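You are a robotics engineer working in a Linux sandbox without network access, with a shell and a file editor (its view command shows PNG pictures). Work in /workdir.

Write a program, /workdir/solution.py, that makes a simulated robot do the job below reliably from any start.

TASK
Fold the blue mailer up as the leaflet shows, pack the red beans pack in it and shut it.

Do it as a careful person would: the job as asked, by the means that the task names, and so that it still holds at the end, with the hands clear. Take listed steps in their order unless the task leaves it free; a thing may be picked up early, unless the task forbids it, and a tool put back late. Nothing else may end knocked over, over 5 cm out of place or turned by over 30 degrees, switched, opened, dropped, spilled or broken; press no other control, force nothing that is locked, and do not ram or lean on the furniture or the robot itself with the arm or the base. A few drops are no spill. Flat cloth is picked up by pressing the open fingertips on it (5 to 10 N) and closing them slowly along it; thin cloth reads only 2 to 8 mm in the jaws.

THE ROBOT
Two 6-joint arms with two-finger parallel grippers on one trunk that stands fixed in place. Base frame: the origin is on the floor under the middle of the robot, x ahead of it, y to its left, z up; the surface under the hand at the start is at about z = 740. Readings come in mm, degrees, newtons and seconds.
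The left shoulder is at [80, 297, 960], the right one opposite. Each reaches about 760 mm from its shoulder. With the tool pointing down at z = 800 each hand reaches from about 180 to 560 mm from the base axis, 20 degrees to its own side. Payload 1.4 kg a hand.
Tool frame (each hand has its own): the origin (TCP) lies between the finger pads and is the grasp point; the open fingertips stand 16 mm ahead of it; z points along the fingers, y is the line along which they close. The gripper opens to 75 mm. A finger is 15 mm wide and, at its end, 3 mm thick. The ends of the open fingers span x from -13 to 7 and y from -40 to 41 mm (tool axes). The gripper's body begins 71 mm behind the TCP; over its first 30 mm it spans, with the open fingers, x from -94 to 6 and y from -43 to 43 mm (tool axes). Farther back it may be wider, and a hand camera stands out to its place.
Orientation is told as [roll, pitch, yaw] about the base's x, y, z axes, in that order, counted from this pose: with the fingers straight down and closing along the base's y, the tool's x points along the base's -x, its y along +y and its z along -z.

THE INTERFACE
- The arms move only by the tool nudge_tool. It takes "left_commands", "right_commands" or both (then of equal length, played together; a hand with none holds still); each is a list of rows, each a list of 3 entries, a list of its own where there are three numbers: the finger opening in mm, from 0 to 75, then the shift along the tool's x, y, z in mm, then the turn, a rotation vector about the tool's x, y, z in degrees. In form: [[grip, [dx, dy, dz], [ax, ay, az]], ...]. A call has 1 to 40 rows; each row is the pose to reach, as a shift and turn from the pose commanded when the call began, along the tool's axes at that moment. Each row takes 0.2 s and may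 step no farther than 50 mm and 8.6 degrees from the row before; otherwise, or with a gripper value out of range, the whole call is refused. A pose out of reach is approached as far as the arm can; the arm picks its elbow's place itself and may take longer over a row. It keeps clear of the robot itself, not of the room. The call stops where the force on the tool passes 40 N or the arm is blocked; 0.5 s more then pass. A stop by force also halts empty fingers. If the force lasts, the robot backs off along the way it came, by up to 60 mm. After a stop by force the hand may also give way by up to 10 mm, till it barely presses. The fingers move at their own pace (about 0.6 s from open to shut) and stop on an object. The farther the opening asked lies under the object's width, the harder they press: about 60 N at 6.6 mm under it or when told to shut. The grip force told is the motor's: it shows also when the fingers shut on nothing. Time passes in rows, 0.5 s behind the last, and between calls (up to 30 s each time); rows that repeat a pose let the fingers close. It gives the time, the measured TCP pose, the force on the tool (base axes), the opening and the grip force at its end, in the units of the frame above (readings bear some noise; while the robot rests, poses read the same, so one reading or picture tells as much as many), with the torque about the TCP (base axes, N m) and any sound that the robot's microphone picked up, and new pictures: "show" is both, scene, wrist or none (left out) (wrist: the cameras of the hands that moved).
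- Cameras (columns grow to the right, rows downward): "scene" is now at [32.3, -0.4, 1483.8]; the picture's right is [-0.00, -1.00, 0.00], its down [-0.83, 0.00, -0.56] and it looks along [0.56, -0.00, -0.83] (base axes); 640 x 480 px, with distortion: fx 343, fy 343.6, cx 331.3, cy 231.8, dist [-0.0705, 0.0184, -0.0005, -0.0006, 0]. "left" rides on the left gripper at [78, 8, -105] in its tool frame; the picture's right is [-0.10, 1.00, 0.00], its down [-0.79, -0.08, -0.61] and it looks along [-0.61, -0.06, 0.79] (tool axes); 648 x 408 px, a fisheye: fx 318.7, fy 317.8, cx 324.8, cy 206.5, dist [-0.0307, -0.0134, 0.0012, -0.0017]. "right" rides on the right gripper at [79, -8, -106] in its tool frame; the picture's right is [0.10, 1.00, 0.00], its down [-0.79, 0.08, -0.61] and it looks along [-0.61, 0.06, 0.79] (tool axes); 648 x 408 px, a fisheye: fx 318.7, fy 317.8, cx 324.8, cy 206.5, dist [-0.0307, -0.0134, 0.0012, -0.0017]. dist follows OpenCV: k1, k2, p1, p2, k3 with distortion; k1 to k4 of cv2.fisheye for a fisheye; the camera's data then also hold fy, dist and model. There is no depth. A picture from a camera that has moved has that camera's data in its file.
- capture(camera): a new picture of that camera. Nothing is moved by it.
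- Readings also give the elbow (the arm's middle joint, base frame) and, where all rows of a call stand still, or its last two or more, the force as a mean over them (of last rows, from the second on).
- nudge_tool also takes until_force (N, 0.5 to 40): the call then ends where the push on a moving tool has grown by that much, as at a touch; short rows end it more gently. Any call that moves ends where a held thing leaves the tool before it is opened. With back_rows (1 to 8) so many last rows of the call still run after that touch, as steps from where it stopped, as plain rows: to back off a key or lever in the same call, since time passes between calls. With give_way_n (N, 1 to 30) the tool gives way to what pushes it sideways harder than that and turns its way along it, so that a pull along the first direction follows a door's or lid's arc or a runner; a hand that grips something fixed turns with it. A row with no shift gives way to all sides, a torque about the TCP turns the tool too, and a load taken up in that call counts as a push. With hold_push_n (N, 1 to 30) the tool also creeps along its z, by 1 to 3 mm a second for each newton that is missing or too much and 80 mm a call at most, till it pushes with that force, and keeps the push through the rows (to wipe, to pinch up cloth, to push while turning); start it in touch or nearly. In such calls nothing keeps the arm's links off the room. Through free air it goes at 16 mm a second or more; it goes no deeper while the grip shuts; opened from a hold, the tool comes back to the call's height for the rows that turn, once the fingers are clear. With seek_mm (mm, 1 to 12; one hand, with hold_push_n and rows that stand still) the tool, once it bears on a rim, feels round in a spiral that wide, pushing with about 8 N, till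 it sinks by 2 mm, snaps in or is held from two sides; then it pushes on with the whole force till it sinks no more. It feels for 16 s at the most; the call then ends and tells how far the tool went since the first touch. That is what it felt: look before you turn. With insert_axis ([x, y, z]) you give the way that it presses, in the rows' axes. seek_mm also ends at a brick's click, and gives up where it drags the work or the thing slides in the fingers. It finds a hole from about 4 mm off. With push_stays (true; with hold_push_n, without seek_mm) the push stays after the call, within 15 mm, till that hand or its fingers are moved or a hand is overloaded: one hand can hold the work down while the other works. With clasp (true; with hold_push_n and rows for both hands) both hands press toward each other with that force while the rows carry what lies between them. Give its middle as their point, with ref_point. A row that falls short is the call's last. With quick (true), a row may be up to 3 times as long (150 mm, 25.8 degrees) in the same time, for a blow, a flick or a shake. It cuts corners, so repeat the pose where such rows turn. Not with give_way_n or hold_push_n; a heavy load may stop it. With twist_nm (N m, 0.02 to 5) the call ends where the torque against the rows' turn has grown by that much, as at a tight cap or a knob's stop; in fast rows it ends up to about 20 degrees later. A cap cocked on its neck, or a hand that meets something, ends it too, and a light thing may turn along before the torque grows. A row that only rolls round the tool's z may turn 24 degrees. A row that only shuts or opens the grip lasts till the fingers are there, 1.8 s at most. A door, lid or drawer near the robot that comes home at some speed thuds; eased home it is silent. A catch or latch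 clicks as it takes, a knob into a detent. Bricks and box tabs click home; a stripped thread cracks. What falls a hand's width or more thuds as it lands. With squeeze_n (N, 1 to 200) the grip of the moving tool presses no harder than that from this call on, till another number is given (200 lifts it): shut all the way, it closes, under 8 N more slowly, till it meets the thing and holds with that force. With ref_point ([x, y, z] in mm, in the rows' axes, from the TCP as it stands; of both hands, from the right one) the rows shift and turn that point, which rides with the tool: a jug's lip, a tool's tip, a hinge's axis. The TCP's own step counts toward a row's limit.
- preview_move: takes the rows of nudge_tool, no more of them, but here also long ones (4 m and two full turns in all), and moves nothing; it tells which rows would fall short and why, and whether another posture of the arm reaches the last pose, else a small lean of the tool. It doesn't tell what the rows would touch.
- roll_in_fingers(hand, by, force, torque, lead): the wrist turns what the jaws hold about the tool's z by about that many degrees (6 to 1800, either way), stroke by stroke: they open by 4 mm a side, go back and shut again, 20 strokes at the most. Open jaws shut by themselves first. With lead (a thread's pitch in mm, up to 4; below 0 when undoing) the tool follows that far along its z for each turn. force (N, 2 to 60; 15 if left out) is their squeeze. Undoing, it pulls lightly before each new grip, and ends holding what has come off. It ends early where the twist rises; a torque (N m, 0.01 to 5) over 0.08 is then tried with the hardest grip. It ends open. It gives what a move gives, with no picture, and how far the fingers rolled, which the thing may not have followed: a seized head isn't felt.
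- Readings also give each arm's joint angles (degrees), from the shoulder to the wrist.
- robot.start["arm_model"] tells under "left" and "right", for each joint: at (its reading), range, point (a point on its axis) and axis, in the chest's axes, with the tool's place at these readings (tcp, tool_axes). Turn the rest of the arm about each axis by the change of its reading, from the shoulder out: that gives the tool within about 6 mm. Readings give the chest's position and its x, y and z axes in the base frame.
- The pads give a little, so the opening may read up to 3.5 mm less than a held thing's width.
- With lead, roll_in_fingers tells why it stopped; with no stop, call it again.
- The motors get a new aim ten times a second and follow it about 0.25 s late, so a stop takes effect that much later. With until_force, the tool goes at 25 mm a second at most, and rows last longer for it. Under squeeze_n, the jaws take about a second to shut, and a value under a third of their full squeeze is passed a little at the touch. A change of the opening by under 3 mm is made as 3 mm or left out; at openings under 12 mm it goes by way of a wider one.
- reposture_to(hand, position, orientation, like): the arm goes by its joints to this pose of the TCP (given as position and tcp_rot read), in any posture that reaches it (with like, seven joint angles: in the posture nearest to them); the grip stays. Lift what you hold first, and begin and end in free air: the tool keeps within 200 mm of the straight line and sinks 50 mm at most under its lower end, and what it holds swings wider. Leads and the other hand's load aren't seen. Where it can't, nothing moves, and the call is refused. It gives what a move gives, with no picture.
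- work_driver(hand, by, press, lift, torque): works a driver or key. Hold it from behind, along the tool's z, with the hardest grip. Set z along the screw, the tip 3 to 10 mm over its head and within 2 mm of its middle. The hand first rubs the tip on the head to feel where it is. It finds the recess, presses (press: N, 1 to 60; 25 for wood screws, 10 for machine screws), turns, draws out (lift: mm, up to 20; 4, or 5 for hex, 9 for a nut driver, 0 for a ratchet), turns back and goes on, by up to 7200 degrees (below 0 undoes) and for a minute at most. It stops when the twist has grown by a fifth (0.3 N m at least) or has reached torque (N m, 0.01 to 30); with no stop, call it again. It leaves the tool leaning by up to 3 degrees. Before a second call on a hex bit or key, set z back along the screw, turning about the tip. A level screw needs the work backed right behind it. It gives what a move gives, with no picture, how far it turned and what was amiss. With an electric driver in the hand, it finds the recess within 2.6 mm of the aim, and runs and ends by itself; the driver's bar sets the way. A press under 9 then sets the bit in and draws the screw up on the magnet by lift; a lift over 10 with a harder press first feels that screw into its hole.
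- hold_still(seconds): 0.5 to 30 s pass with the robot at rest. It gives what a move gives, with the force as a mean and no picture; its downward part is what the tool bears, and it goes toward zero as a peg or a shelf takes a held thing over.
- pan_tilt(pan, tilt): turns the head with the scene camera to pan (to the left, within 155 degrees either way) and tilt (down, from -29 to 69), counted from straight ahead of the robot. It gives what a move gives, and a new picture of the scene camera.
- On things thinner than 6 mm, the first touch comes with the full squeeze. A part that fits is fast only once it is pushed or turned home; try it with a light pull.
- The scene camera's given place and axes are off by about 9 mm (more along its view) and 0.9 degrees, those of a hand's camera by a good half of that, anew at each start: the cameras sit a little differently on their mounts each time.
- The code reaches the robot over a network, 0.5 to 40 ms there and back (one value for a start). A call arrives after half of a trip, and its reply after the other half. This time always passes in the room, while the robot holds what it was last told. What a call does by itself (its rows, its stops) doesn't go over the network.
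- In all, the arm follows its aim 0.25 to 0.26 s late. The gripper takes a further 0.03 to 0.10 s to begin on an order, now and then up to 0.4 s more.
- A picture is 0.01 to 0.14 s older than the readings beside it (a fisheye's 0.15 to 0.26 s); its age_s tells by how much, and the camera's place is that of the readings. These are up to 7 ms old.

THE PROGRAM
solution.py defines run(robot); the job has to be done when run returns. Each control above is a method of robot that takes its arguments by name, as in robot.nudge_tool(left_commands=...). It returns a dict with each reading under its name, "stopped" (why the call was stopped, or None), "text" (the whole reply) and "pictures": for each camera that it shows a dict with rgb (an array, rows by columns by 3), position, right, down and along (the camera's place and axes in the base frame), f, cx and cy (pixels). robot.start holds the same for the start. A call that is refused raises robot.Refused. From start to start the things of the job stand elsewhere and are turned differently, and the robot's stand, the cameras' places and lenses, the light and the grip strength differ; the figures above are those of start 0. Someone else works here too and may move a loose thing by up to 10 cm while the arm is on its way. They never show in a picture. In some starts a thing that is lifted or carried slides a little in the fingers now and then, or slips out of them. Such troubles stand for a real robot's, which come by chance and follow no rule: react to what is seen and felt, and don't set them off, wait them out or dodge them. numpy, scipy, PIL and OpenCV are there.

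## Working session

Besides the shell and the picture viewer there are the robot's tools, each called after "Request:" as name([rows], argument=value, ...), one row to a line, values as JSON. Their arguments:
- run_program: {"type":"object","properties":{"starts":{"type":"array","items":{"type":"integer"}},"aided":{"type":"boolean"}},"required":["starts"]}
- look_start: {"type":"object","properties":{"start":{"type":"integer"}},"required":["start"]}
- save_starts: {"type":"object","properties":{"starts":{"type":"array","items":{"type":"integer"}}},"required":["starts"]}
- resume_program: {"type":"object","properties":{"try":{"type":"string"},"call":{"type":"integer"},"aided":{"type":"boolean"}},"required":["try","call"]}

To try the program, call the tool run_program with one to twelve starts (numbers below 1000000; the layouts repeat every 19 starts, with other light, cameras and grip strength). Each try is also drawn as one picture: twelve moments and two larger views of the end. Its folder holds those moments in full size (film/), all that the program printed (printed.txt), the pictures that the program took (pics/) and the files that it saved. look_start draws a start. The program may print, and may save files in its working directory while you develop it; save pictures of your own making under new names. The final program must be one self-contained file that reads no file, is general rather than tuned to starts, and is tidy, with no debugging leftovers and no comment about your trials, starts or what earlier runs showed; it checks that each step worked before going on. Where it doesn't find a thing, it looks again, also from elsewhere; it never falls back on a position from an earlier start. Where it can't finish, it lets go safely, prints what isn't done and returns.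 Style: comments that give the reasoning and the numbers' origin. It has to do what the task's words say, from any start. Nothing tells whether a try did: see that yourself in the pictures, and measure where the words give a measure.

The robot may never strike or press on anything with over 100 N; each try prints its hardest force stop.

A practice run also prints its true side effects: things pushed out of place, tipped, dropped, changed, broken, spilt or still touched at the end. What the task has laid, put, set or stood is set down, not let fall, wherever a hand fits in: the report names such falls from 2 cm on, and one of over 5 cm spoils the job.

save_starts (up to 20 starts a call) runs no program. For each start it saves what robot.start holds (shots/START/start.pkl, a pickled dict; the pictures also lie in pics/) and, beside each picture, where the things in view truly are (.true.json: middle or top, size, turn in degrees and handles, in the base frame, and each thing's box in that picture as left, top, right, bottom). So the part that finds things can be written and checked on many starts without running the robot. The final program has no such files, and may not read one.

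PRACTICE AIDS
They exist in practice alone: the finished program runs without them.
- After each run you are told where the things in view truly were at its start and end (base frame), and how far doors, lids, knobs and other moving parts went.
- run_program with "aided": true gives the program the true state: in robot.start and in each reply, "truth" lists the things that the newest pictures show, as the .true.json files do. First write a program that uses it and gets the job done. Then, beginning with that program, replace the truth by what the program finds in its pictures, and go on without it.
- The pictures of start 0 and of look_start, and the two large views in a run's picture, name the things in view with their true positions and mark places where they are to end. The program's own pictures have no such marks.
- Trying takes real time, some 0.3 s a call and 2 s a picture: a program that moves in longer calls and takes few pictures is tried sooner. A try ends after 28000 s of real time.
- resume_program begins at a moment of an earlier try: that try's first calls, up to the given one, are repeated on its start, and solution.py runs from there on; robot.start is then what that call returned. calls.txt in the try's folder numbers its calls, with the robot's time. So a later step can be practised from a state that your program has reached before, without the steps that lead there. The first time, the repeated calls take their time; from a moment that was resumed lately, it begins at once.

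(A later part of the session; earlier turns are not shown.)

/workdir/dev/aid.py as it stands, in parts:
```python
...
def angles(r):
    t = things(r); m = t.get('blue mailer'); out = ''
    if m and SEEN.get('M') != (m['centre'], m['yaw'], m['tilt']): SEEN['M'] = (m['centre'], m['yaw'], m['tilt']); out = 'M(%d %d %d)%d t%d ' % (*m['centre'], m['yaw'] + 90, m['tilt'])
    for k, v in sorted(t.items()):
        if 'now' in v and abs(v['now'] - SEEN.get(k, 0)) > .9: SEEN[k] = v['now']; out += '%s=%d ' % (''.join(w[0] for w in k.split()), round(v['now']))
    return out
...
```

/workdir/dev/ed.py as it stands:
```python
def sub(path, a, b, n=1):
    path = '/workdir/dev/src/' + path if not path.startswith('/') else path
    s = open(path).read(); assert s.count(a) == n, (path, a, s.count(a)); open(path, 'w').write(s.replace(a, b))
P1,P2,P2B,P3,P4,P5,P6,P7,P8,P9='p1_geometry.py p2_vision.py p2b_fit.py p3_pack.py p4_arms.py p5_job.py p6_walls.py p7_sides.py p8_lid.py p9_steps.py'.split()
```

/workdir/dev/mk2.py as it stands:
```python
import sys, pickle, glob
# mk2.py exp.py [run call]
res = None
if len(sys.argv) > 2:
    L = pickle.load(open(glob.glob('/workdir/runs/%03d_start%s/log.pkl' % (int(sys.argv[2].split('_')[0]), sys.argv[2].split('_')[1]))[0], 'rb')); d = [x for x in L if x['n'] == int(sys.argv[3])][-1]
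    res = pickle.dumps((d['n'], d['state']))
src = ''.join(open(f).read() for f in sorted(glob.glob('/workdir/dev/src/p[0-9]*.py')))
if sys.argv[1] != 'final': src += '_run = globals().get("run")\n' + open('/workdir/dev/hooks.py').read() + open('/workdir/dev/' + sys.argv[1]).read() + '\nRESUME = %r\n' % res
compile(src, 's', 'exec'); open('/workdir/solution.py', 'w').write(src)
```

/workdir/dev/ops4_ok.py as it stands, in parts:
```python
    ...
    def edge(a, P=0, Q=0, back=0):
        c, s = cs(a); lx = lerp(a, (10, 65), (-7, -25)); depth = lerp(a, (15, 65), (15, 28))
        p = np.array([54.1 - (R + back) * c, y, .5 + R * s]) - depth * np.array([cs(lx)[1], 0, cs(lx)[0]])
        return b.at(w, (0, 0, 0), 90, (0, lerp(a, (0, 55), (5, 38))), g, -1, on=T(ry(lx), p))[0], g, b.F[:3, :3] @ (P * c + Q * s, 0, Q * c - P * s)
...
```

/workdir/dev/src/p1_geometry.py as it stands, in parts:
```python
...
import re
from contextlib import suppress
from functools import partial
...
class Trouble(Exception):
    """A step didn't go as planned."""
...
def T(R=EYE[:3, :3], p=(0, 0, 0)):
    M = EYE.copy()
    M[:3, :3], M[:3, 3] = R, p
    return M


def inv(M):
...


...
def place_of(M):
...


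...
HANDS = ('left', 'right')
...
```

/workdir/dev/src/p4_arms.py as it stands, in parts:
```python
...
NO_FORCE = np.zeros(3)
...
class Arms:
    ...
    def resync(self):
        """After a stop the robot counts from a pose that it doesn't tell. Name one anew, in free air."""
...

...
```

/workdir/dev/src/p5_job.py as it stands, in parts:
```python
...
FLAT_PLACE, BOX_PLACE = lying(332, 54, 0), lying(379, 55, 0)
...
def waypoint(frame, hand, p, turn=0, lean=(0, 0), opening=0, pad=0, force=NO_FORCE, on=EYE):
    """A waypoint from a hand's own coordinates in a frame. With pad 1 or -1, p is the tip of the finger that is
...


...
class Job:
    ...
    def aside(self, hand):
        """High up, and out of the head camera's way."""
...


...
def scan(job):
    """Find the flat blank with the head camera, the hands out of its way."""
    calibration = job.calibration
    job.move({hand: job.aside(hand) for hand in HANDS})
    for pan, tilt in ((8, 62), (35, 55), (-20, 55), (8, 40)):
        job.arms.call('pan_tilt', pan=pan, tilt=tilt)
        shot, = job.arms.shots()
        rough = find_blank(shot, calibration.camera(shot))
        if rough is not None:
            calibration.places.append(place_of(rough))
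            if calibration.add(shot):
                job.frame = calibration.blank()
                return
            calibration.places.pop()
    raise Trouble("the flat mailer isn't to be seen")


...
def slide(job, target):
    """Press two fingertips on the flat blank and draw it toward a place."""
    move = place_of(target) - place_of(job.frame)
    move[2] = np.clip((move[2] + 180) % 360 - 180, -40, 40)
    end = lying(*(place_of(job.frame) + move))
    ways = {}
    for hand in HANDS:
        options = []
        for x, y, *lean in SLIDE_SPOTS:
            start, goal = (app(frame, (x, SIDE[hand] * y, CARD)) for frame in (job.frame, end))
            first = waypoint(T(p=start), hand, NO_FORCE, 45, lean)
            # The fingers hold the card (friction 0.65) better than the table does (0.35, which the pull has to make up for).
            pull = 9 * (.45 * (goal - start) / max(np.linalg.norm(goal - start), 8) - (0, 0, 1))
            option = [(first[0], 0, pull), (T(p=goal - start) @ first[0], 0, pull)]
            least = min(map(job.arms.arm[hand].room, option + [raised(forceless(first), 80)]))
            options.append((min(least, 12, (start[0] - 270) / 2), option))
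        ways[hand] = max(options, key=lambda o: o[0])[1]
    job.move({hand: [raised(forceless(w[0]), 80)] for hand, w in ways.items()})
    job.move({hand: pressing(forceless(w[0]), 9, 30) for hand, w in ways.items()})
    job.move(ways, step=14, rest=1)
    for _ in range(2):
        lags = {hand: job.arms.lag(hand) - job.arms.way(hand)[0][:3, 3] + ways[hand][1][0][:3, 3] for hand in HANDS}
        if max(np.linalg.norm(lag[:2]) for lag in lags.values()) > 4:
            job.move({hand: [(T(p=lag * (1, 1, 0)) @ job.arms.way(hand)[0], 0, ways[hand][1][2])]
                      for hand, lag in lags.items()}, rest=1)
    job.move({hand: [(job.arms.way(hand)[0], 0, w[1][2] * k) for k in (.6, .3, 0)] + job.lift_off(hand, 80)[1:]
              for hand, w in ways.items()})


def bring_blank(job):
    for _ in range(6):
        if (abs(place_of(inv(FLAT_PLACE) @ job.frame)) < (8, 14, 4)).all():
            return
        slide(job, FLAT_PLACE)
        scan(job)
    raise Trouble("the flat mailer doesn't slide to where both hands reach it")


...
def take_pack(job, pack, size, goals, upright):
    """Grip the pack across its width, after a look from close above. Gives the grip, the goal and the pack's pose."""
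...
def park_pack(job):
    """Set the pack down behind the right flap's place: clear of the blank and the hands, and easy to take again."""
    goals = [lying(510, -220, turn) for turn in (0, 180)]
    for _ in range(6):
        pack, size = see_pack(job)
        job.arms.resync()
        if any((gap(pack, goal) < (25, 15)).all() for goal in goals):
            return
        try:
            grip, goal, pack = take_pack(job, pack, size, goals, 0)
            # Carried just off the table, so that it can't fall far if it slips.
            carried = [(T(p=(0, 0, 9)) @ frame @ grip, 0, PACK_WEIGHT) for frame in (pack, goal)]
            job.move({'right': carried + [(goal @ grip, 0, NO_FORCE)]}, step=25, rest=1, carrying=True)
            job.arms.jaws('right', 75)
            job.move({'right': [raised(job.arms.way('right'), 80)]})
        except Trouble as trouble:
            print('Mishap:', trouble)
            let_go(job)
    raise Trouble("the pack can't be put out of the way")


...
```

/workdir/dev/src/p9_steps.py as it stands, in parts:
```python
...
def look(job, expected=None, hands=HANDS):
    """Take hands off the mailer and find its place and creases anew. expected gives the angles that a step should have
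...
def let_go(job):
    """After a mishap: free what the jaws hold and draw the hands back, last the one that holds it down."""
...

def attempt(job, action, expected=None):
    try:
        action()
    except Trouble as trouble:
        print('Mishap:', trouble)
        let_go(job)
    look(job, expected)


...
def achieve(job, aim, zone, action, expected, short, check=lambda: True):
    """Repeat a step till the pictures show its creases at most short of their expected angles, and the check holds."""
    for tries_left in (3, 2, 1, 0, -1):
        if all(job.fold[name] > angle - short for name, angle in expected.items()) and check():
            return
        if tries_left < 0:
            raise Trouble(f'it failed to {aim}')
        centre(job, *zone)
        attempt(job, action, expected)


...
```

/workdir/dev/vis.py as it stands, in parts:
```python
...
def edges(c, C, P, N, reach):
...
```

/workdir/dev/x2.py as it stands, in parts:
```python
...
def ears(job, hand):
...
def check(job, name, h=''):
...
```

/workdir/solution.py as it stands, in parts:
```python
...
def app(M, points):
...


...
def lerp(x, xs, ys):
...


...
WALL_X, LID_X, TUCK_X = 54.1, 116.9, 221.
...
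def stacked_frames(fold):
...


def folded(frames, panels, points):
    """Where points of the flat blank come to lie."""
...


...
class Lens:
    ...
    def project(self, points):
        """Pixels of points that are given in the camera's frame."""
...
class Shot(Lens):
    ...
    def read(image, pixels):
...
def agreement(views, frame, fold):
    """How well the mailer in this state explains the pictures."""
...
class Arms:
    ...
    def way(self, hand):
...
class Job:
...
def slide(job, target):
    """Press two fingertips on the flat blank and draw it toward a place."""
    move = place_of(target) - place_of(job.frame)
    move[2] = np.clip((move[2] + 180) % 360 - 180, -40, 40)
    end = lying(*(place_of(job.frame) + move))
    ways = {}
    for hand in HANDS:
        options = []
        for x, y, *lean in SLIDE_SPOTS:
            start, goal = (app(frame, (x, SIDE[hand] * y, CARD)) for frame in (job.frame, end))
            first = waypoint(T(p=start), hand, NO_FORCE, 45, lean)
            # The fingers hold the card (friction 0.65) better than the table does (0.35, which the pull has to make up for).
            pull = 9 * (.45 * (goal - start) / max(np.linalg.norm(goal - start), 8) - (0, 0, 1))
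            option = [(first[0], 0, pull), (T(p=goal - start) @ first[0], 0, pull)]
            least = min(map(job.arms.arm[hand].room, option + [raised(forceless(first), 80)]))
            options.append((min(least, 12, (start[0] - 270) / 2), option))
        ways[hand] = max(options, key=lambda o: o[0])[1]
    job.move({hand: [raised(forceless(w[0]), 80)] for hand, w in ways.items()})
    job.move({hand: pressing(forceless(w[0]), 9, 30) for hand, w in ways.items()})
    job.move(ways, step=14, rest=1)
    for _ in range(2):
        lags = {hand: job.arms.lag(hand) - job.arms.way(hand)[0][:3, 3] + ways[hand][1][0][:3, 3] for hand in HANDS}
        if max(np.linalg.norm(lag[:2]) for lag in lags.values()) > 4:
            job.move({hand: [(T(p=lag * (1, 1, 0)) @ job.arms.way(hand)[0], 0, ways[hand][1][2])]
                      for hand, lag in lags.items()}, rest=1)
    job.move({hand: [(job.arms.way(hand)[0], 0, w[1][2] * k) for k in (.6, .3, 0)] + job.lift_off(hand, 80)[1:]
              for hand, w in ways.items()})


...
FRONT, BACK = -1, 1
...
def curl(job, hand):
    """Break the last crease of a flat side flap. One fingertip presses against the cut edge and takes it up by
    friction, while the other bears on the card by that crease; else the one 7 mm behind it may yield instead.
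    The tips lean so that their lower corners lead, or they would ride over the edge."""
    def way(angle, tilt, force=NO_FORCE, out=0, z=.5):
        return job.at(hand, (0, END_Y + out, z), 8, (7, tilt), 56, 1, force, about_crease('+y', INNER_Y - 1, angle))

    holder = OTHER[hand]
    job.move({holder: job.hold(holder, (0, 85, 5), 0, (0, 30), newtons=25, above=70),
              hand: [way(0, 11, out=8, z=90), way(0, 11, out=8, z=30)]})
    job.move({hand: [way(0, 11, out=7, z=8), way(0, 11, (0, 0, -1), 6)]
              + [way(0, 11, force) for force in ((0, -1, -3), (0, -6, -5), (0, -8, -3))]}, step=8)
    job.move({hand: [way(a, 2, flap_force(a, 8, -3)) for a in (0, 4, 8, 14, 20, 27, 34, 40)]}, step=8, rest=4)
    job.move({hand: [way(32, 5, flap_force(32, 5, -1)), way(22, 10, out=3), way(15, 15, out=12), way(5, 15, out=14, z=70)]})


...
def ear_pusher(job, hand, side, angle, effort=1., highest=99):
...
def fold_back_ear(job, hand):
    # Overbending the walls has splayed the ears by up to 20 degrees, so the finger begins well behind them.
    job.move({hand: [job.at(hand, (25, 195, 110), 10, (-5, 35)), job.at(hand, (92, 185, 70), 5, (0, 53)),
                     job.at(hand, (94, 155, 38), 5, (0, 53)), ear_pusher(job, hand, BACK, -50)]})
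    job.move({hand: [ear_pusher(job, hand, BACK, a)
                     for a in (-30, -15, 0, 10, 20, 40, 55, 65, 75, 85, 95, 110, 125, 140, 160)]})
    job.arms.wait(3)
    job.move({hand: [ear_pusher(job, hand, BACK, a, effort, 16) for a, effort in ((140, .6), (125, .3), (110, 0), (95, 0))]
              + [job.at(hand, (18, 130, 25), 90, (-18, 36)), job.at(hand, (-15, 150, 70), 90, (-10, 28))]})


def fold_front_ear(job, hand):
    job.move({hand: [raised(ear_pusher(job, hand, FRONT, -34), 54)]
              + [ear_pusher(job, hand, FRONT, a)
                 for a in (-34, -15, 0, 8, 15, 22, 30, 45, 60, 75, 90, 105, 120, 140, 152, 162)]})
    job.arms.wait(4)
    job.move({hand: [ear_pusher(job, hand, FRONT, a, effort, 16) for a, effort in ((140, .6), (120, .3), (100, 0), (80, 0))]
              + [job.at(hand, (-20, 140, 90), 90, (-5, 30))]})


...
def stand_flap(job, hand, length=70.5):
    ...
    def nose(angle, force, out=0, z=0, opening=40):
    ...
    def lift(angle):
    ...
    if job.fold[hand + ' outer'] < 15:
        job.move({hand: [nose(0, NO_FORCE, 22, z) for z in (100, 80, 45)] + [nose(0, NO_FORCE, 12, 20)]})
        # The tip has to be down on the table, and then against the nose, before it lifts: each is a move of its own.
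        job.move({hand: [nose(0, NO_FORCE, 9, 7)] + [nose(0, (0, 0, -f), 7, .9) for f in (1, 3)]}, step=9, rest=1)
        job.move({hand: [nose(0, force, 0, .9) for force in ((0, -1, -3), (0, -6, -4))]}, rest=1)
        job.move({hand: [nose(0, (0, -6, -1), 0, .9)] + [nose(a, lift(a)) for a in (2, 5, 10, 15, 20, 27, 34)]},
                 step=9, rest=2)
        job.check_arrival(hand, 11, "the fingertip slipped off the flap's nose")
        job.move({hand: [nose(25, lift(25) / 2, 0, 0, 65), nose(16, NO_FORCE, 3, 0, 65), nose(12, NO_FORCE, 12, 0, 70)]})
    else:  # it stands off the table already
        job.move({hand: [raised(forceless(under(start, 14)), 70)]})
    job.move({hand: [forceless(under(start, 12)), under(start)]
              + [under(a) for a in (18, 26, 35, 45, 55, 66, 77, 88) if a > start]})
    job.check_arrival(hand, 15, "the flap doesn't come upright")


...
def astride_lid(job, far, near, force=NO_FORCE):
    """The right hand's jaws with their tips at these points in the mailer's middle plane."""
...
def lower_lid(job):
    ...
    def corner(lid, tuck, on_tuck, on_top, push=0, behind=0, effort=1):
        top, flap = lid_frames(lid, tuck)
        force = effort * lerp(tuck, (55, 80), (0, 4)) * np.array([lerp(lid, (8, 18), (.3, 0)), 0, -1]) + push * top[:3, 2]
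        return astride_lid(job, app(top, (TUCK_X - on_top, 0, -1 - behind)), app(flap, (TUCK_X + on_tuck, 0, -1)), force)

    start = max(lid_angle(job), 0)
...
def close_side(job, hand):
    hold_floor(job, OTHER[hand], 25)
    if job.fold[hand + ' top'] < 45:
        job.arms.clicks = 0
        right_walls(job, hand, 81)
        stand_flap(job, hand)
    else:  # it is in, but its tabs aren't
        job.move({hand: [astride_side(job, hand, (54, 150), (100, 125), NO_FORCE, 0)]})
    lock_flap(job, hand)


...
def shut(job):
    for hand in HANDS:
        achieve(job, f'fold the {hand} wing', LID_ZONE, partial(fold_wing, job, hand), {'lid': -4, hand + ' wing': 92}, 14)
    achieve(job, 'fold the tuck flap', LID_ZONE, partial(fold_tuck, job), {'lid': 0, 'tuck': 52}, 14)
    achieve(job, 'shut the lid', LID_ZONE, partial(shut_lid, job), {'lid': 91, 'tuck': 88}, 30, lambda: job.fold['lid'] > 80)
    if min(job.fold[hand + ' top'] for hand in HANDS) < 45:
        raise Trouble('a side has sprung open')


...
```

```bash
cd /workdir/dev && export OMP_NUM_THREADS=1 && cat > e4.py <<'E'
from ed import *
sub(P1, 'from contextlib import suppress', 'from contextlib import contextmanager, suppress')
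sub(P5, '''    """Press two fingertips on the flat blank and draw it toward a place."""
    move = place_of(target) - place_of(job.frame)
''', '''    """Press two fingertips on the flat blank and draw it toward a place. They creep over the card by a fifth of their
    way, so that is kept short and begins a little behind their spots; else they would drop off an edge."""
    move = place_of(target) - place_of(job.frame)
    move[:2] /= max(np.linalg.norm(move[:2]) / 140, 1)
''')
sub(P5, '''            first = waypoint(T(p=start), hand, NO_FORCE, 45, lean)
''', '''            start -= (goal - start) / 10
            first = waypoint(T(p=start), hand, NO_FORCE, 45, lean)
''')
sub(P5, '''    for _ in range(6):
        if (abs(place_of(inv(FLAT_PLACE) @ job.frame)) < (8, 14, 4)).all():
            return
        slide(job, FLAT_PLACE)
''', '''    for _ in range(10):
        if (abs(place_of(inv(FLAT_PLACE) @ job.frame)) < (8, 14, 4)).all():
            return
        with minding_mishaps(job):
            slide(job, FLAT_PLACE)
''')
sub(P5, '''    job.move({hand: job.aside(hand) for hand in HANDS})
    for pan, tilt''', '''    job.move({hand: job.aside(hand) for hand in HANDS})
    job.arms.resync()
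    for pan, tilt''')
sub(P5, '''        try:
            grip, goal, pack = take_pack(job, pack, size, goals, 0)''', '''        with minding_mishaps(job):
            grip, goal, pack = take_pack(job, pack, size, goals, 0)''')
sub(P5, '''        except Trouble as trouble:
            print('Mishap:', trouble)
            let_go(job)
    raise Trouble("the pack can't''', '''    raise Trouble("the pack can't''')
sub(P9, '''def attempt(job, action, expected=None):
    try:
        action()
    except Trouble as trouble:
        print('Mishap:', trouble)
        let_go(job)
    look(job, expected)
''', '''@contextmanager
def minding_mishaps(job):
    """After a mishap take the hands off and go on: the look that follows tells what has come of it."""
    try:
        yield
    except Trouble as trouble:
        print('Mishap:', trouble)
        let_go(job)


def attempt(job, action, expected=None):
    with minding_mishaps(job):
        action()
        return look(job, expected)
    look(job, expected)
''')
sub(P9, '''    for tries_left in (3, 2, 1, 0, -1):
        if all(job.fold[name] > angle - short for name, angle in expected.items()) and check():
            return
        if tries_left < 0:
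            raise Trouble(f'it failed to {aim}')
''', '''    for tries_left in range(6, -1, -1):
        if all(job.fold[name] > angle - short for name, angle in expected.items()) and check():
            return
        if not tries_left:
            raise Trouble(f'it failed to {aim}')
''')
E
PYTHONPATH=. python3 e4.py && python3 mk2.py final && cat src/p2_vision.py | head -345
```

```text
# -------------------------------------------------------------------------------------------------------------- vision

def blank_map(cell=.25):
    """The flat blank as an image that holds each panel's number, -1 beside it. Gives a function that reads it."""
    corner, image = np.array([-125., -235.]), np.full((int(410 / cell), int(470 / cell)), -1, np.int8)
    for i, (*_, outline) in enumerate(PANELS.values()):
        cv2.fillPoly(image, [np.round((outline - corner) / cell).astype(np.int32)[:, ::-1].copy()], i)

    def panel_at(x, y):
        return image[np.clip((x - corner[0]) / cell + .5, 0, image.shape[0] - 1).astype(int),
                     np.clip((y - corner[1]) / cell + .5, 0, image.shape[1] - 1).astype(int)]
    return panel_at


panel_at = blank_map()


def edge_samples(spacing=5.):
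    """Points along every panel's border in the flat blank: their panel, place and outward direction."""
    rows = []
    for i, (*_, outline) in enumerate(PANELS.values()):
        corners = np.array(outline, float)
        for a, b in zip(corners, np.roll(corners, -1, 0)):
            out = unit(b - a)[::-1] * (1, -1)
            out *= -1 if panel_at(*(a + b) / 2 + out) == i else 1
            count = int((np.linalg.norm(b - a) - 2) / spacing + .5)
            rows += [(i, *(a + (b - a) * (k + .5) / count), MID, *out, 0) for k in range(count)]
    rows = np.array(rows)
    return rows[:, 0].astype(int), rows[:, 1:4], rows[:, 4:]


EDGE_PANEL, EDGE_POINT, EDGE_OUT = edge_samples()
EDGE_CUT = panel_at(*(EDGE_POINT + EDGE_OUT).T[:2]) < 0  # the others are creases
FACE_POINT = np.array([(x, y, MID) for x in np.arange(-112., 275, 12) for y in np.arange(-222., 223, 12)
                       if panel_at(x, y) >= 0])
FACE_PANEL = panel_at(*FACE_POINT.T[:2]).astype(int)


def stacked_frames(fold):
    return np.array(list(panel_frames(fold).values()))


def folded(frames, panels, points):
    """Where points of the flat blank come to lie."""
    return np.einsum('nij,nj->ni', frames[panels, :3, :3], points) + frames[panels, :3, 3]


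def card_hit(frames, origin, directions):
    """For each panel and ray, how far the ray goes till it meets the panel (inf where it passes by)."""
    start = np.einsum('pij,pi->pj', frames[:, :3, :3], origin - frames[:, :3, 3])[..., None]
    d = frames[:, :3, :3].transpose(0, 2, 1) @ directions.T
    t = (MID - start[:, 2]) / (d[:, 2] + 1e-9)
    met = panel_at(start[:, 0] + t * d[:, 0], start[:, 1] + t * d[:, 1]) == np.arange(len(frames))[:, None]
    return np.where(met & (t > 0), t, np.inf)


class Lens:
    """A camera as it stood for a picture: its optics, and its place as told."""

    def __init__(self, camera, picture, reading):
        self.camera = camera
        self.focal, self.centre = np.array([picture['f'], picture['fy']]), np.array([picture['cx'], picture['cy']])
        self.dist, self.fisheye = np.array(picture['dist'], float), picture['model'] == 'fisheye'
        u, _, v = np.linalg.svd(np.c_[picture['right'], picture['down'], picture['along']])
        self.told = T(u @ v, picture['position'])
        if camera in HANDS:
            tool = tool_pose(reading, camera)
            self.joints, self.mount = ik(camera, tool), inv(tool) @ self.told
            self.opening = reading[camera + '_opening']

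    def project(self, points):
        """Pixels of points that are given in the camera's frame."""
        k, xy = self.dist, points[..., :2]
        if self.fisheye:
            r = np.linalg.norm(xy, axis=-1, keepdims=True) + 1e-9
            t = np.arctan2(r, points[..., 2:])
            t2 = np.minimum(t * t, 2.2)
            xy = xy * t / r * (1 + t2 * (k[0] + t2 * (k[1] + t2 * (k[2] + t2 * k[3]))))
        else:
            xy = xy / np.maximum(points[..., 2:], 1.)
            r2 = np.minimum((xy * xy).sum(-1, keepdims=True), 3.)
            skew = k[[3, 2]]
            xy = xy * (1 + r2 * (k[0] + r2 * (k[1] + r2 * k[4])) + 2 * (xy @ skew)[..., None]) + r2 * skew
        return self.centre + self.focal * xy


class Shot(Lens):
    """A picture, as the colour images that the searches run on."""

    def __init__(self, camera, picture, reading):
        super().__init__(camera, picture, reading)
        self.lens = Lens(camera, picture, reading)  # all that is worth keeping of it; the images are large
        self.rgb = cv2.GaussianBlur(picture['rgb'].astype(np.float32), (0, 0), .7)
        self.red, _, blue = cv2.split(self.rgb)
        self.cool = blue - self.red  # high on the card, low on wood
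        self.blueness = self.cool / (blue + self.red + 25)  # the same, whatever the light
        # Blue speaks for the card and light things against it; the black hands may hide it, so they count for nothing.
        self.card = np.clip((self.blueness - .1) / .12, 0, 1)
        self.light = ((self.blueness < .07) & (self.red > 80)).astype(np.float32)
        # A cut edge is a thin brown line in the blue. Wider gaps than the card is thick are something else.
        self.slack = 4 if camera in HANDS else 2  # pixels by which a model's edge may miss and still count
        smooth, disc = cv2.GaussianBlur(self.blueness, (0, 0), self.slack / 4), np.ones((2 * self.slack + 3,) * 2, np.uint8)
        closed = cv2.morphologyEx(smooth, cv2.MORPH_CLOSE, disc)
        self.line = (closed - smooth) * (closed > .2)
        self.near_line = cv2.dilate(np.clip(self.line / .05 - 1, 0, 1), np.ones((self.slack + 1,) * 2, np.uint8))

    @staticmethod
    def read(image, pixels):
        return map_coordinates(image, [pixels[..., 1], pixels[..., 0]], order=1, cval=0.)

    def from_above(self, image, camera, height, xs, ys):
        """An image resampled on a level grid in the base frame."""
        x, y = np.meshgrid(xs, ys, indexing='ij')
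        pixels = self.project(app(inv(camera), np.stack([x, y, 0 * x + height], -1))).astype(np.float32)
        return cv2.remap(image.astype(np.float32), pixels[..., 0], pixels[..., 1], cv2.INTER_LINEAR)

    def find_outline(self, pixels, normals, reach):
        """Search along the normals for steps from the card to something light. Gives the offsets and which hold."""
        steps = np.arange(-reach - 3, reach + 3.1, .5)
        line = pixels[:, None] + steps[:, None] * normals[:, None]
        blueness, cool, red = (self.read(image, line) for image in (self.blueness, self.cool, self.red))
        # The black fingers aren't blue either, but they are as dark in red as the card is.
        fits = (blueness[:, :-12] > .15) & (blueness[:, 12:] < .07) & (red[:, 12:] > np.maximum(red[:, :-12] + 35, 80))
        drop = (cool[:, 4:-8] - cool[:, 8:-4]) * fits
        return peaks(drop, cool[:, 5:-7] - cool[:, 7:-5], steps[6:-6], 10)

    def find_cut(self, pixels, normals, reach):
        """The same for cut edges that are seen against the card."""
        steps = np.arange(-reach - 1, reach + 1.1, .5)
        line = self.read(self.line, pixels[:, None] + steps[:, None] * normals[:, None])
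        return peaks(line, line, steps, .07)

    def outline_marks(self, pixels, normals):
        """For each point of a supposed outline, how far the picture speaks for it and how far against."""
        inner, outer = pixels - self.slack * normals, pixels + self.slack * normals
        return (self.read(self.card, inner) * self.read(self.light, outer),
                self.read(self.light, inner) + self.read(self.card, outer))


def peaks(strength, sharp, steps, least):
    """For each row the offset of its strongest (and of equal ones the nearest) peak, and whether it is strong."""
    best = np.argmax(strength * (1 - .3 * abs(steps) / steps[-1]), 1)
    near = np.clip(best[:, None] + np.arange(-4, 5), 0, len(steps) - 1)
    weight = np.maximum(np.take_along_axis(sharp, near, 1), 0) ** 2 + 1e-9
    return (weight * steps[near]).sum(1) / weight.sum(1), strength[np.arange(len(best)), best] > least


def edge_points(shot, camera, frames, inner=False):
    """The edge samples that a camera (pose in the mailer's frame) sees on the mailer's outline, and with inner also
    the cut edges that it sees against the card: their panels, places in the flat blank, pixels, outward normals in
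    the picture, and whether they are on the outline."""
    M, eye = frames[EDGE_PANEL], camera[:3, 3]
    out, face = np.einsum('nij,nj->ni', M[:, :3, :3], EDGE_OUT), M[:, :3, 2]
    middle = folded(frames, EDGE_PANEL, EDGE_POINT)
    distance = np.linalg.norm(eye - middle, axis=1)
    sight, along = unit(eye - middle), np.cross(out, face)
    facing, away = (sight * out).sum(1), unit(np.cross(sight, along))
    away *= np.sign((away * out).sum(1))[:, None]
    # The blue ends at the outer face's edge; where the dark cut shows there, it ends about in the middle of that.
    lift = np.sign((away * face).sum(1)) * np.where(EDGE_CUT & (facing > 0), 0, MID)
    points = middle + lift[:, None] * face
    usable = abs((sight * along).sum(1)) < .95
    outline = usable.copy()
    for beside in (1., 4., 4 + 3.5 * distance[:, None] / shot.focal[0]):  # the last: room for some pixels of table
        outline[outline] = np.isinf(card_hit(frames, eye, unit(middle + beside * away - eye)[outline])).all(0)
    keep = usable & EDGE_CUT & ~outline & (facing > .3) & inner
    keep[keep] = (card_hit(frames, eye, -sight[keep]) > distance[keep] - 4).all(0)
    keep |= outline
    pixels, ahead, outside = shot.project(app(inv(camera), [points[keep] + d for d in (0, along[keep], away[keep])]))
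    normals = unit(ahead - pixels)[:, ::-1] * (1, -1)
    normals *= np.sign(((outside - pixels) * normals).sum(1))[:, None]
    return EDGE_PANEL[keep], EDGE_POINT[keep] + lift[keep, None] * (0, 0, 1), pixels, normals, outline[keep]


def robust_step(misfit, size, scale, prior, gone=0.):
    """One reweighted Gauss-Newton step from zero for misfit(x), whose outliers beyond scale count little. The prior
    (an information matrix) holds it near where it began, which is gone behind."""
    e = misfit(np.zeros(size))
    J = np.stack([(misfit(.01 * d) - e) / .01 for d in np.eye(size)], 1)
    weight = 1 / (1 + (e / scale) ** 2)
    information = J.T @ (J * weight[:, None])
    return -np.linalg.solve(information + prior, J.T @ (weight * e) + (prior * gone).sum(1)), information, e


def aim_camera(shot, camera, span):
    """Turn a camera (pose in the flat blank's frame) by up to span degrees till the outline lies on the picture's."""
    card, table = (cv2.GaussianBlur(image, (0, 0), 3) for image in (shot.card, shot.light))
    turns = np.arange(-span, span + .1)
    grid = np.stack(np.meshgrid(turns, turns), -1).reshape(-1, 2)
    shifts = np.radians(grid[:, None]) * shot.focal
    _, points, _, normals, _ = edge_points(shot, camera, stacked_frames({}))
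    found = []
    for roll in turns[::2]:
        rolled = camera @ T(rz(roll))
        pixels = shot.project(app(inv(rolled), points[::2])) + shifts
        score = (shot.read(card, pixels - 6 * normals[::2]) * shot.read(table, pixels + 6 * normals[::2])).sum(1)
        u, v = grid[score.argmax()]
        found.append((score.max(), rolled @ exp6(np.array([0, 0, 0, v, -u, 0]))))
    return max(found, key=lambda f: f[0])[1]


def locate_camera(shot, camera, reaches):
    """Fit a camera's pose in the flat blank's frame to the outline. Gives it with its covariance, or None."""
    for reach in reaches:
        _, points, pixels, normals, _ = edge_points(shot, camera, stacked_frames({}))
        offsets, found = shot.find_outline(pixels, normals, reach)
        if found.sum() < 40:
            return None
        points, pixels, normals, offsets = points[found], pixels[found], normals[found], offsets[found]
        for _ in range(4):
            step, information, e = robust_step(
                lambda x: ((shot.project(app(inv(camera @ exp6(x)), points)) - pixels) * normals).sum(1) - offsets,
                6, reach / 4, 1e-3 * np.eye(6))
            camera = camera @ exp6(step)
    if (abs(e) < 1).sum() < max(40, .7 * len(e)):
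        return None
    # Neighbouring samples share their errors, so each counts as a whole pixel uncertain.
    return camera, np.linalg.inv(information + 1e-3 * np.eye(6))


def match_shape(evidence, outlines, turns, cell):
    """The place (row, column, turn) where a flat shape covers the most evidence, and the share that it covers."""
    half = int(max(np.hypot(*np.transpose(o)).max() for o in outlines) / cell) + 2
    padded = cv2.copyMakeBorder(evidence, half, half, half, half, cv2.BORDER_CONSTANT, value=0)
    best = (-np.inf, None)
    for turn in turns:
        shape = np.zeros((2 * half + 1, 2 * half + 1), np.float32)
        for outline in outlines:
            corners = (np.array(outline) @ rz(turn)[:2, :2].T / cell + half)[:, ::-1]
            cv2.fillPoly(shape, [np.round(corners * 8).astype(np.int32)], 1., shift=3)
        _, score, _, (column, row) = cv2.minMaxLoc(cv2.matchTemplate(padded, shape / shape.sum(), cv2.TM_CCORR))
        best = max(best, (score, (row, column, turn)))
    return best[1], best[0]


def find_blank(shot, camera):
    """The flat blank's rough pose from one picture, or None."""
    cell = 5.
    xs, ys = np.arange(50, 850, cell), np.arange(-400, 700, cell)
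    (row, column, turn), share = match_shape(shot.from_above(shot.card - shot.light, camera, TABLE + CARD, xs, ys),
                                             [p[3] for p in PANELS.values()], range(-180, 180, 3), cell)
    return lying(xs[row], ys[column], turn) if share > .45 else None


FINGER_END = np.array([5.5, 2, 15.5])  # the corner of a fingertip that stands out in its camera's picture


def find_fingertips(shot):
    """Where the two open fingers end in their hand's picture: the points in the tool's frame and their pixels."""
    found = []
    for side in (1, -1):
        point = (FINGER_END + (0, shot.opening / 2, 0)) * (1, side, 1)
        corner = np.round(shot.project(app(inv(shot.mount), point))) - 40
        steps = np.arange(0, 80, .25)
        light = shot.read(shot.rgb.max(2), corner + np.stack(np.meshgrid(steps, steps), -1))
        black = np.percentile(light[-20:], 5)
        level = black + 25
        for _ in range(2):  # the second time halfway between the finger and what lies behind its end
            _, labels = cv2.connectedComponents((light < level).astype(np.uint8))
            finger = labels == np.bincount(labels[-1], minlength=2)[1:].argmax() + 1
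            rows, columns = np.nonzero(finger)
            if len(rows) == 0 or rows[0] < 20:
                break
            column = columns[rows < rows[0] + 12].mean()
            level = (black + np.median(light[rows[0] - 20:rows[0] - 10, int(column)])) / 2
        else:
            if level > black + 22 and 12 < finger[rows[0] + 20].sum() < 48:  # clear against it, and as slim as it is
                found.append((point, corner + np.array([column, rows[0]]) / 4))
    return found


class Calibration:
    """The joints' zero errors, the shoulders' shifts and the cameras' mounting errors, fitted to all sightings of
    the flat blank."""

    # Expected sizes of the errors, from the robot's description.
    JOINT_ERROR, SHOULDER_ERROR = np.array([1., 1, 1.5, 2.5, 2.5, 2.5]), np.full(3, 15.)
    MOUNT_ERROR = {'left': np.repeat([3., .35], 3), 'right': np.repeat([3., .35], 3), 'scene': np.array([5, 5, 12, .6, .6, .6])}
    TIP_ERROR, WORKING = 3., np.array([20, 30, 110, 40, 90, 0.])  # the fingertips' error in a working posture
    SCATTER = np.repeat([.7, .15], 3)  # what these errors don't explain of a camera's pose: play, sag and blur

    def __init__(self):
        self.joints = {hand: np.zeros(6) for hand in HANDS}
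        self.shoulders = {hand: np.zeros(3) for hand in HANDS}
        self.mounts = {camera: np.zeros(6) for camera in self.MOUNT_ERROR}
        self.places = []  # the blank's x, y and yaw, each time that it lay elsewhere
        self.sightings, self.fingertips = [], []

    def tool(self, hand, joints):
        """Where a hand truly is at these readings of its joints."""
        return T(p=self.shoulders[hand]) @ fk(hand, joints + self.joints[hand])

    def camera(self, lens):
        """Where a picture's camera truly was, in the base frame."""
        name = lens.camera
        mount = self.tool(name, lens.joints) @ lens.mount if name in HANDS else lens.told
        return mount @ exp6(self.mounts[name])

    def blank(self):
        return lying(*self.places[-1])

    def add(self, shot):
        """Take in a picture of the blank at its latest place. Tells whether the outline was found in it."""
        camera = inv(self.blank()) @ self.camera(shot)
        known = sum(s[0].camera == shot.camera for s in self.sightings) >= 3
        if shot.camera in HANDS:
            self.fingertips += [(shot.lens, *tip) for tip in find_fingertips(shot)]
            found = locate_camera(shot, aim_camera(shot, camera, 3 if known else 8), (20, 10, 5, 3, 2))
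        else:
            found = locate_camera(shot, camera, (8, 4, 2, 2))
        if found is None:
            return False
        camera, covariance = found
        weights = np.linalg.cholesky(np.linalg.inv(covariance + np.diag(self.SCATTER ** 2))).T
        self.sightings.append((shot.lens, len(self.places) - 1, inv(camera), weights))
        self.solve()
        return True

    def solve(self):
        parts = [*self.joints.values(), *self.shoulders.values(), *self.mounts.values(), *self.places]
        sizes = np.concatenate([self.JOINT_ERROR] * 2 + [self.SHOULDER_ERROR] * 2 + list(self.MOUNT_ERROR.values()))
        start = np.concatenate(parts)

        def misfit(x):
            for part, values in zip(parts, np.split(x, np.cumsum([len(p) for p in parts]))):
                part[:] = values
            seen = [weights @ log6(back @ inv(lying(*self.places[i])) @ self.camera(lens))
                    for lens, i, back, weights in self.sightings]
            seen += [lens.project(app(inv(lens.mount @ exp6(self.mounts[lens.camera])), point)) - pixel
                     for lens, point, pixel in self.fingertips]
            seen += [(self.tool(hand, self.WORKING) - fk(hand, self.WORKING))[:3, 3] / self.TIP_ERROR for hand in HANDS]
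            return np.concatenate(seen + [x[:len(sizes)] / sizes, (x - start)[len(sizes):] / 100])

        misfit(least_squares(misfit, start, loss='soft_l1', f_scale=2., max_nfev=12).x)
```

```bash
cd /workdir/dev && cat src/p2b_fit.py src/p3_pack.py; awk 'length>120 {print FILENAME": "FNR": "length}' src/*.py
```

```text
# ------------------------------------------------------------------------------------------- seeing the folded mailer
# A view is a shot with its camera's pose in the base frame. A fold gives the angle of each crease by its panel's name.

CREASES = list(PANELS)
LIMITS = {'floor': 40, 'lid': 92, 'outer': 92}  # these creases don't stay farther bent


def agreement(views, frame, fold):
    """How well the mailer in this state explains the pictures."""
    frames, total = stacked_frames(fold), 0.
    faces = folded(frames, FACE_PANEL, FACE_POINT)
    for shot, camera in views:
        camera = inv(frame) @ camera
        _, _, pixels, normals, outline = edge_points(shot, camera, frames, True)
        good, bad = shot.outline_marks(pixels[outline], normals[outline])
        cuts = shot.read(shot.near_line, pixels[~outline]) - .3 * shot.read(shot.card, pixels[~outline])
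        missing = shot.read(shot.light, shot.project(app(inv(camera), faces)))
        total += .6 * (good - bad).sum() + cuts.sum() - .5 * missing.sum()
    return total


def search_place(view, frame, fold, span, turn):
    """The frame, up to span and turn away, at which the mailer's outline fits a picture of the head camera best."""
    (shot, camera), frames = view, stacked_frames(fold)
    panels, points, _, normals, _ = edge_points(shot, inv(frame) @ camera, frames)
    points, normals = folded(frames, panels, points)[::3], normals[::3]
    steps = np.arange(-span, span + 1, 5.)
    shifts = np.stack(np.meshgrid(steps, steps, [0]), -1).reshape(-1, 1, 3)
    found = []
    for yaw in np.arange(-turn, turn + 1, 2.5):
        turned = frame @ T(rz(yaw))
        pixels = shot.project(app(inv(camera), app(turned, points) + shifts))
        good, bad = shot.outline_marks(pixels, normals @ rz(yaw)[:2, :2])
        score = (good - bad / 2).sum(1)
        found.append((score.max(), T(p=shifts[score.argmax(), 0]) @ turned))
    return max(found, key=lambda f: f[0])[1]


def telling_creases(fold):
    """The creases that pictures can tell. A side's narrow top isn't told from its inner wall, and once the side is
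    locked it hides that wall and the ears."""
    hidden = [f'{hand} {part}' for hand in HANDS if fold[hand + ' top'] > 45 for part in ('inner', 'front ear', 'back ear')]
    return [name for name in CREASES if name not in hidden and not name.endswith('top')]


def refine(views, frame, fold, free):
    """Fit the mailer's place and the free creases to the nearest edges in the pictures. The cameras may give a little."""
    count = 3 + len(free)
    sizes = np.concatenate([np.full(3, 30.), np.full(len(free), 6.)]
                           + [np.repeat((.7, .25) if shot.camera in HANDS else (1.5, .1), 3) for shot, _ in views])

    def state(x):
        placed = frame @ T(rz(x[2]), (x[0], x[1], 0))
        angles = {**fold, **{name: fold[name] + change for name, change in zip(free, x[3:])}}
        return placed, angles, [inv(placed) @ c @ exp6(v) for (_, c), v in zip(views, x[count:].reshape(-1, 6))]

    def misfit(step):
        _, angles, cameras = state(x + step)
        frames = stacked_frames(angles)
        return np.concatenate([((shot.project(app(inv(camera), folded(frames, panels, points))) - pixels) * normals).sum(1)
                               / shot.slack * 2 for camera, (shot, panels, points, pixels, normals) in zip(cameras, pairs)])

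    x = np.zeros(len(sizes))
    for reach in (2., 1.5, 1., .75):
        _, angles, cameras = state(x)
        pairs = []
        for (shot, _), camera in zip(views, cameras):
            panels, points, pixels, normals, outline = edge_points(shot, camera, stacked_frames(angles), True)
            offsets, found = np.where(outline, *(search(pixels, normals, reach * shot.slack)
                                                 for search in (shot.find_outline, shot.find_cut)))
            pairs.append((shot, *(a[found > 0] for a in (panels, points, pixels + offsets[:, None] * normals, normals))))
        for _ in range(2):
            x += robust_step(misfit, len(x), reach / 2, np.diag(4 / sizes ** 2), x)[0]
    return state(x)[:2]


def doubt(views, frame, fold):
    """The share of the mailer's outline that the pictures speak against."""
    good, bad = 0., 20.
    for shot, camera in views:
        _, _, pixels, normals, _ = edge_points(shot, inv(frame) @ camera, stacked_frames(fold))
        good, bad = np.add((good, bad), np.sum(shot.outline_marks(pixels, normals), 1))
    return bad / (good + bad)


def fit_mailer(views, frame, folds, loose):
    """The mailer's frame and fold, from the pictures and from folds that it may be in. Each of the loose creases is
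    tried through its whole swing. The first view is the head camera's."""
    found = []
    for fold in folds:
        free = [name for name in telling_creases(fold) if name != 'floor' or name in loose]
        place = search_place(views[0], frame, fold, 110, 25)
        place, fold = refine(views, search_place(views[0], place, fold, 10, 5), fold, free)
        for hand in (hand for hand in HANDS if fold[hand + ' top'] > 45):  # a side that isn't locked springs open
            sprung = [{**fold, hand + ' outer': angle, hand + ' top': 25, hand + ' inner': 87} for angle in range(0, 71, 7)]
            fold = max([fold] + sprung, key=partial(agreement, views, place))
        for name in (name for name in loose if name in free):
            angles = fold[name] + np.arange(-140, 141, 4.)
            angles = angles[(angles > -30) & (angles <= LIMITS.get(name.split()[-1], 115))]
            # A small charge for each degree keeps a crease that is out of sight where it is supposed to be.
            fold[name] = max(angles, key=lambda a: agreement(views, place, {**fold, name: a}) - .1 * abs(a - fold[name]))
        place, fold = refine(views, place, fold, free)
        found.append((agreement(views, place, fold), place, fold))
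    return max(found, key=lambda f: f[0])[1:]


PACK = np.array([145., 56., 36.])  # length, width, height


def red_outlines(shot):
    """For each red patch the pixels along its rim that border on something light, and its area."""
    red, green, blue = cv2.split(shot.rgb)
    redness = red + blue - 2 * green  # nil or less on wood and on white
    pink = (np.median(green) > 235) & (red > 235) & (green < 222) & (redness > -25)  # red in an overexposed picture
    mask = (((redness > 15) | pink) & (red > blue + 25)).astype(np.uint8)
    mask = cv2.morphologyEx(mask, cv2.MORPH_CLOSE, np.ones((5, 5), np.uint8))
    dark = cv2.dilate((shot.rgb.max(2) < 60).astype(np.uint8) & (1 - mask), np.ones((7, 7), np.uint8))
    for contour in cv2.findContours(mask, cv2.RETR_EXTERNAL, cv2.CHAIN_APPROX_NONE)[0]:
        hull = cv2.convexHull(contour)  # the white label may break through the red rim
        if cv2.contourArea(hull) > 300:
            rim = np.array([p for p in contour[:, 0] if cv2.pointPolygonTest(hull, p.astype(float), True) < 1.5
                            and not dark[p[1], p[0]]], float)
            if len(rim) > 40:
                yield rim[::len(rim) // 80 + 1], cv2.contourArea(hull)


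def find_pack(shot, camera):
    """The pose of the pack on the table (x along it) and its size as it lies, or None."""
    def misfit(place, size, rim):
        corners = np.array([(x, y, z) for x in (-.5, .5) for y in (-.5, .5) for z in (0, 1)]) * size
        pixels = shot.project(app(inv(camera) @ lying(*place), corners))
        hull = pixels[cv2.convexHull(pixels.astype(np.float32), returnPoints=False)[:, 0]]
        out = unit(np.roll(hull, -1, 0) - hull)[:, ::-1] * (1, -1)
        return ((rim[:, None] - hull) * out).sum(2).max(1) + .2, cv2.contourArea(hull.astype(np.float32))

    found = []
    xs, ys = np.arange(100, 800, 4.), np.arange(-550, 450, 4.)
    grid = np.stack(np.meshgrid(xs, ys, TABLE + 20), -1).reshape(-1, 3)
    seen = shot.project(app(inv(camera), grid))
    for rim, area in red_outlines(shot):
        x, y, _ = grid[np.linalg.norm(seen - (rim.min(0) + rim.max(0)) / 2, axis=1).argmin()]
        for size in (PACK, PACK[[0, 2, 1]]):  # flat, or on its narrow side after a fall
            for yaw in (0, 45, 90, 135):
                fit = least_squares(lambda p: misfit(p, size, rim)[0], (x, y, yaw), loss='soft_l1', max_nfev=25)
                e, expected = misfit(fit.x, size, rim)
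                if .7 < area / expected < 1.2 and 100 < fit.x[0] < 800 and abs(fit.x[1]) < 550:
                    cost = abs(e).mean() + abs(np.log(area / expected)) + .3 * (size[2] > size[1])
                    found.append((cost, lying(*fit.x), size))
    best = min(found, key=lambda f: f[0], default=(np.inf,))
    return best[1:] if best[0] < 2.5 else None


src/p2_vision.py: 102: 124
src/p2_vision.py: 278: 128
src/p2b_fit.py: 42: 124
src/p2b_fit.py: 47: 122
src/p2b_fit.py: 60: 123
src/p2b_fit.py: 61: 124
src/p2b_fit.py: 71: 121
src/p2b_fit.py: 95: 124
src/p2b_fit.py: 101: 121
src/p5_job.py: 151: 125
src/p6_walls.py: 79: 124
src/p7_sides.py: 59: 123
src/p7_sides.py: 68: 124
src/p7_sides.py: 143: 121
src/p8_lid.py: 115: 122
src/p8_lid.py: 116: 121
src/p9_steps.py: 167: 123
src/p9_steps.py: 169: 125
```

```bash
cd /workdir/dev && export OMP_NUM_THREADS=1 && cat > e5.py <<'E'
from ed import *
sub(P2, '''        smooth, disc = cv2.GaussianBlur(self.blueness, (0, 0), self.slack / 4), np.ones((2 * self.slack + 3,) * 2, np.uint8)
        closed = cv2.morphologyEx(smooth, cv2.MORPH_CLOSE, disc)
''', '''        smooth = cv2.GaussianBlur(self.blueness, (0, 0), self.slack / 4)
        closed = cv2.morphologyEx(smooth, cv2.MORPH_CLOSE, np.ones((2 * self.slack + 3,) * 2, np.uint8))
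''')
sub(P2, '''{'left': np.repeat([3., .35], 3), 'right': np.repeat([3., .35], 3), 'scene': np.array([5, 5, 12, .6, .6, .6])}''',
 '''{**dict.fromkeys(HANDS, np.repeat([3., .35], 3)), 'scene': np.array([5, 5, 12, .6, .6, .6])}''')
sub(P2B, '''    hidden = [f'{hand} {part}' for hand in HANDS if fold[hand + ' top'] > 45 for part in ('inner', 'front ear', 'back ear')]
''', '''    hidden = [f'{hand} {part}' for hand in locked_sides(fold) for part in ('inner', 'front ear', 'back ear')]
''')
sub(P2B, '''def telling_creases(fold):''', '''def locked_sides(fold):
    """The sides whose flap is rolled in over the ears."""
    return [hand for hand in HANDS if fold[hand + ' top'] > 45]


def telling_creases(fold):''')
sub(P2B, '''"""Fit the mailer's place and the free creases to the nearest edges in the pictures. The cameras may give a little."""''',
 '''"""Fit the mailer's place and the free creases to the pictures' nearest edges. The cameras may give a little."""''')
sub(P2B, '''        frames = stacked_frames(angles)
        return np.concatenate([((shot.project(app(inv(camera), folded(frames, panels, points))) - pixels) * normals).sum(1)
                               / shot.slack * 2 for camera, (shot, panels, points, pixels, normals) in zip(cameras, pairs)])
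''', '''        frames, errors = stacked_frames(angles), []
        for camera, (shot, panels, points, pixels, normals) in zip(cameras, pairs):
            seen = shot.project(app(inv(camera), folded(frames, panels, points)))
            errors.append(((seen - pixels) * normals).sum(1) / shot.slack * 2)
        return np.concatenate(errors)
''')
sub(P2B, '''            pairs.append((shot, *(a[found > 0] for a in (panels, points, pixels + offsets[:, None] * normals, normals))))
''', '''            pixels = pixels + offsets[:, None] * normals
            pairs.append((shot, *(a[found > 0] for a in (panels, points, pixels, normals))))
''')
sub(P2B, '''        for hand in (hand for hand in HANDS if fold[hand + ' top'] > 45):  # a side that isn't locked springs open
            sprung = [{**fold, hand + ' outer': angle, hand + ' top': 25, hand + ' inner': 87} for angle in range(0, 71, 7)]
''', '''        for hand in locked_sides(fold):  # where the tabs aren't home, the side springs open
            sprung = [{**fold, hand + ' outer': a, hand + ' top': 25, hand + ' inner': 87} for a in range(0, 71, 7)]
''')
sub(P2B, '''            fold[name] = max(angles, key=lambda a: agreement(views, place, {**fold, name: a}) - .1 * abs(a - fold[name]))
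''', '''            scores = [agreement(views, place, {**fold, name: a}) - .1 * abs(a - fold[name]) for a in angles]
            fold[name] = angles[np.argmax(scores)]
''')
sub(P5, '''# The fingers hold the card (friction 0.65) better than the table does (0.35, which the pull has to make up for).''',
 '''# The fingers hold the card (friction 0.65) better than the table does (0.35, which the pull overcomes).''')
sub(P6, '''way(22, 10, out=3), way(15, 15, out=12), way(5, 15, out=14, z=70)]})''', '''way(22, 10, out=3), way(15, 15, out=12),
                     way(5, 15, out=14, z=70)]})''')
sub(P7, '''    job.move({hand: [ear_pusher(job, hand, BACK, a, effort, 16) for a, effort in ((140, .6), (125, .3), (110, 0), (95, 0))]
''', '''    job.move({hand: [ear_pusher(job, hand, BACK, *row, 16) for row in ((140, .6), (125, .3), (110, 0), (95, 0))]
''')
sub(P7, '''    job.move({hand: [ear_pusher(job, hand, FRONT, a, effort, 16) for a, effort in ((140, .6), (120, .3), (100, 0), (80, 0))]
''', '''    job.move({hand: [ear_pusher(job, hand, FRONT, *row, 16) for row in ((140, .6), (120, .3), (100, 0), (80, 0))]
''')
sub(P7, '''[nose(25, lift(25) / 2, 0, 0, 65), nose(16, NO_FORCE, 3, 0, 65), nose(12, NO_FORCE, 12, 0, 70)]})''',
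 '''[nose(25, lift(25) / 2, opening=65), nose(16, NO_FORCE, 3, opening=65),
                         nose(12, NO_FORCE, 12, opening=70)]})''')
sub(P8, '''        force = effort * lerp(tuck, (55, 80), (0, 4)) * np.array([lerp(lid, (8, 18), (.3, 0)), 0, -1]) + push * top[:3, 2]
        return astride_lid(job, app(top, (TUCK_X - on_top, 0, -1 - behind)), app(flap, (TUCK_X + on_tuck, 0, -1)), force)
''', '''        down = effort * lerp(tuck, (55, 80), (0, 4)) * np.array([lerp(lid, (8, 18), (.3, 0)), 0, -1])
        return astride_lid(job, app(top, (TUCK_X - on_top, 0, -1 - behind)), app(flap, (TUCK_X + on_tuck, 0, -1)),
                           down + push * top[:3, 2])
''')
sub(P9, '''partial(fold_wing, job, hand), {'lid': -4, hand + ' wing': 92}, 14)''', '''partial(fold_wing, job, hand),
                {'lid': -4, hand + ' wing': 92}, 14)''')
sub(P9, '''{'lid': 91, 'tuck': 88}, 30, lambda: job.fold['lid'] > 80)
    if min(job.fold[hand + ' top'] for hand in HANDS) < 45:''', '''{'lid': 91, 'tuck': 88}, 30,
            lambda: job.fold['lid'] > 80)
    if len(locked_sides(job.fold)) < 2:''')
sub(P9, '''    if job.fold[hand + ' top'] < 45:
        job.arms.clicks = 0''', '''    if hand not in locked_sides(job.fold):
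        job.arms.clicks = 0''')
E
PYTHONPATH=. python3 e5.py && awk 'length>120 {print FILENAME": "FNR": "length}' src/*.py; python3 mk2.py final && python3 - <<'E'
import ast, re
s = open('/workdir/solution.py').read(); t = ast.parse(s)
names = [n.name for n in ast.walk(t) if isinstance(n, (ast.FunctionDef, ast.ClassDef))] + [x.id for n in t.body if isinstance(n, ast.Assign) for tg in n.targets for x in ast.walk(tg) if isinstance(x, ast.Name)]
print('unused:', [n for n in set(names) if len(re.findall(r'\b%s\b' % n, s)) < 2])
import builtins, symtable
def walk(tab, g):
    for sym in tab.get_symbols():
        if sym.is_global() and sym.get_name() not in g and not hasattr(builtins, sym.get_name()): print('undefined', sym.get_name(), tab.get_name())
    for c in tab.get_children(): walk(c, g)
top = symtable.symtable(s, 's', 'exec'); walk(top, {x.get_name() for x in top.get_symbols() if x.is_assigned() or x.is_imported() or x.is_namespace()})
print(len(s.splitlines()))
E
python3 mk2.py x0.py && cat x0.py
```

```text
unused: []
1966
```

```bash
cd /workdir/dev && python3 mk2.py final && tail -22 ../solution.py && grep -c "truth\|pickle" ../solution.py; cp -r src src_bak_091
```

```text
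    for hand in HANDS:
        achieve(job, f'fold the {hand} wing', LID_ZONE, partial(fold_wing, job, hand),
                {'lid': -4, hand + ' wing': 92}, 14)
    achieve(job, 'fold the tuck flap', LID_ZONE, partial(fold_tuck, job), {'lid': 0, 'tuck': 52}, 14)
    achieve(job, 'shut the lid', LID_ZONE, partial(shut_lid, job), {'lid': 91, 'tuck': 88}, 30,
            lambda: job.fold['lid'] > 80)
    if len(locked_sides(job.fold)) < 2:
        raise Trouble('a side has sprung open')


def run(robot):
    job = Job(robot)
    parts = [(fold_up, 'folding the mailer up'), (pack_beans, 'packing the beans'), (shut, 'shutting the mailer')]
    try:
        while parts:
            parts[0][0](job)
            parts.pop(0)
        print('The mailer is folded, packed and shut.')
    except Trouble as trouble:
        print(f'Stopped because {trouble}. Not done:', ', '.join(name for _, name in parts))
        with suppress(Trouble):
            let_go(job)
0
```

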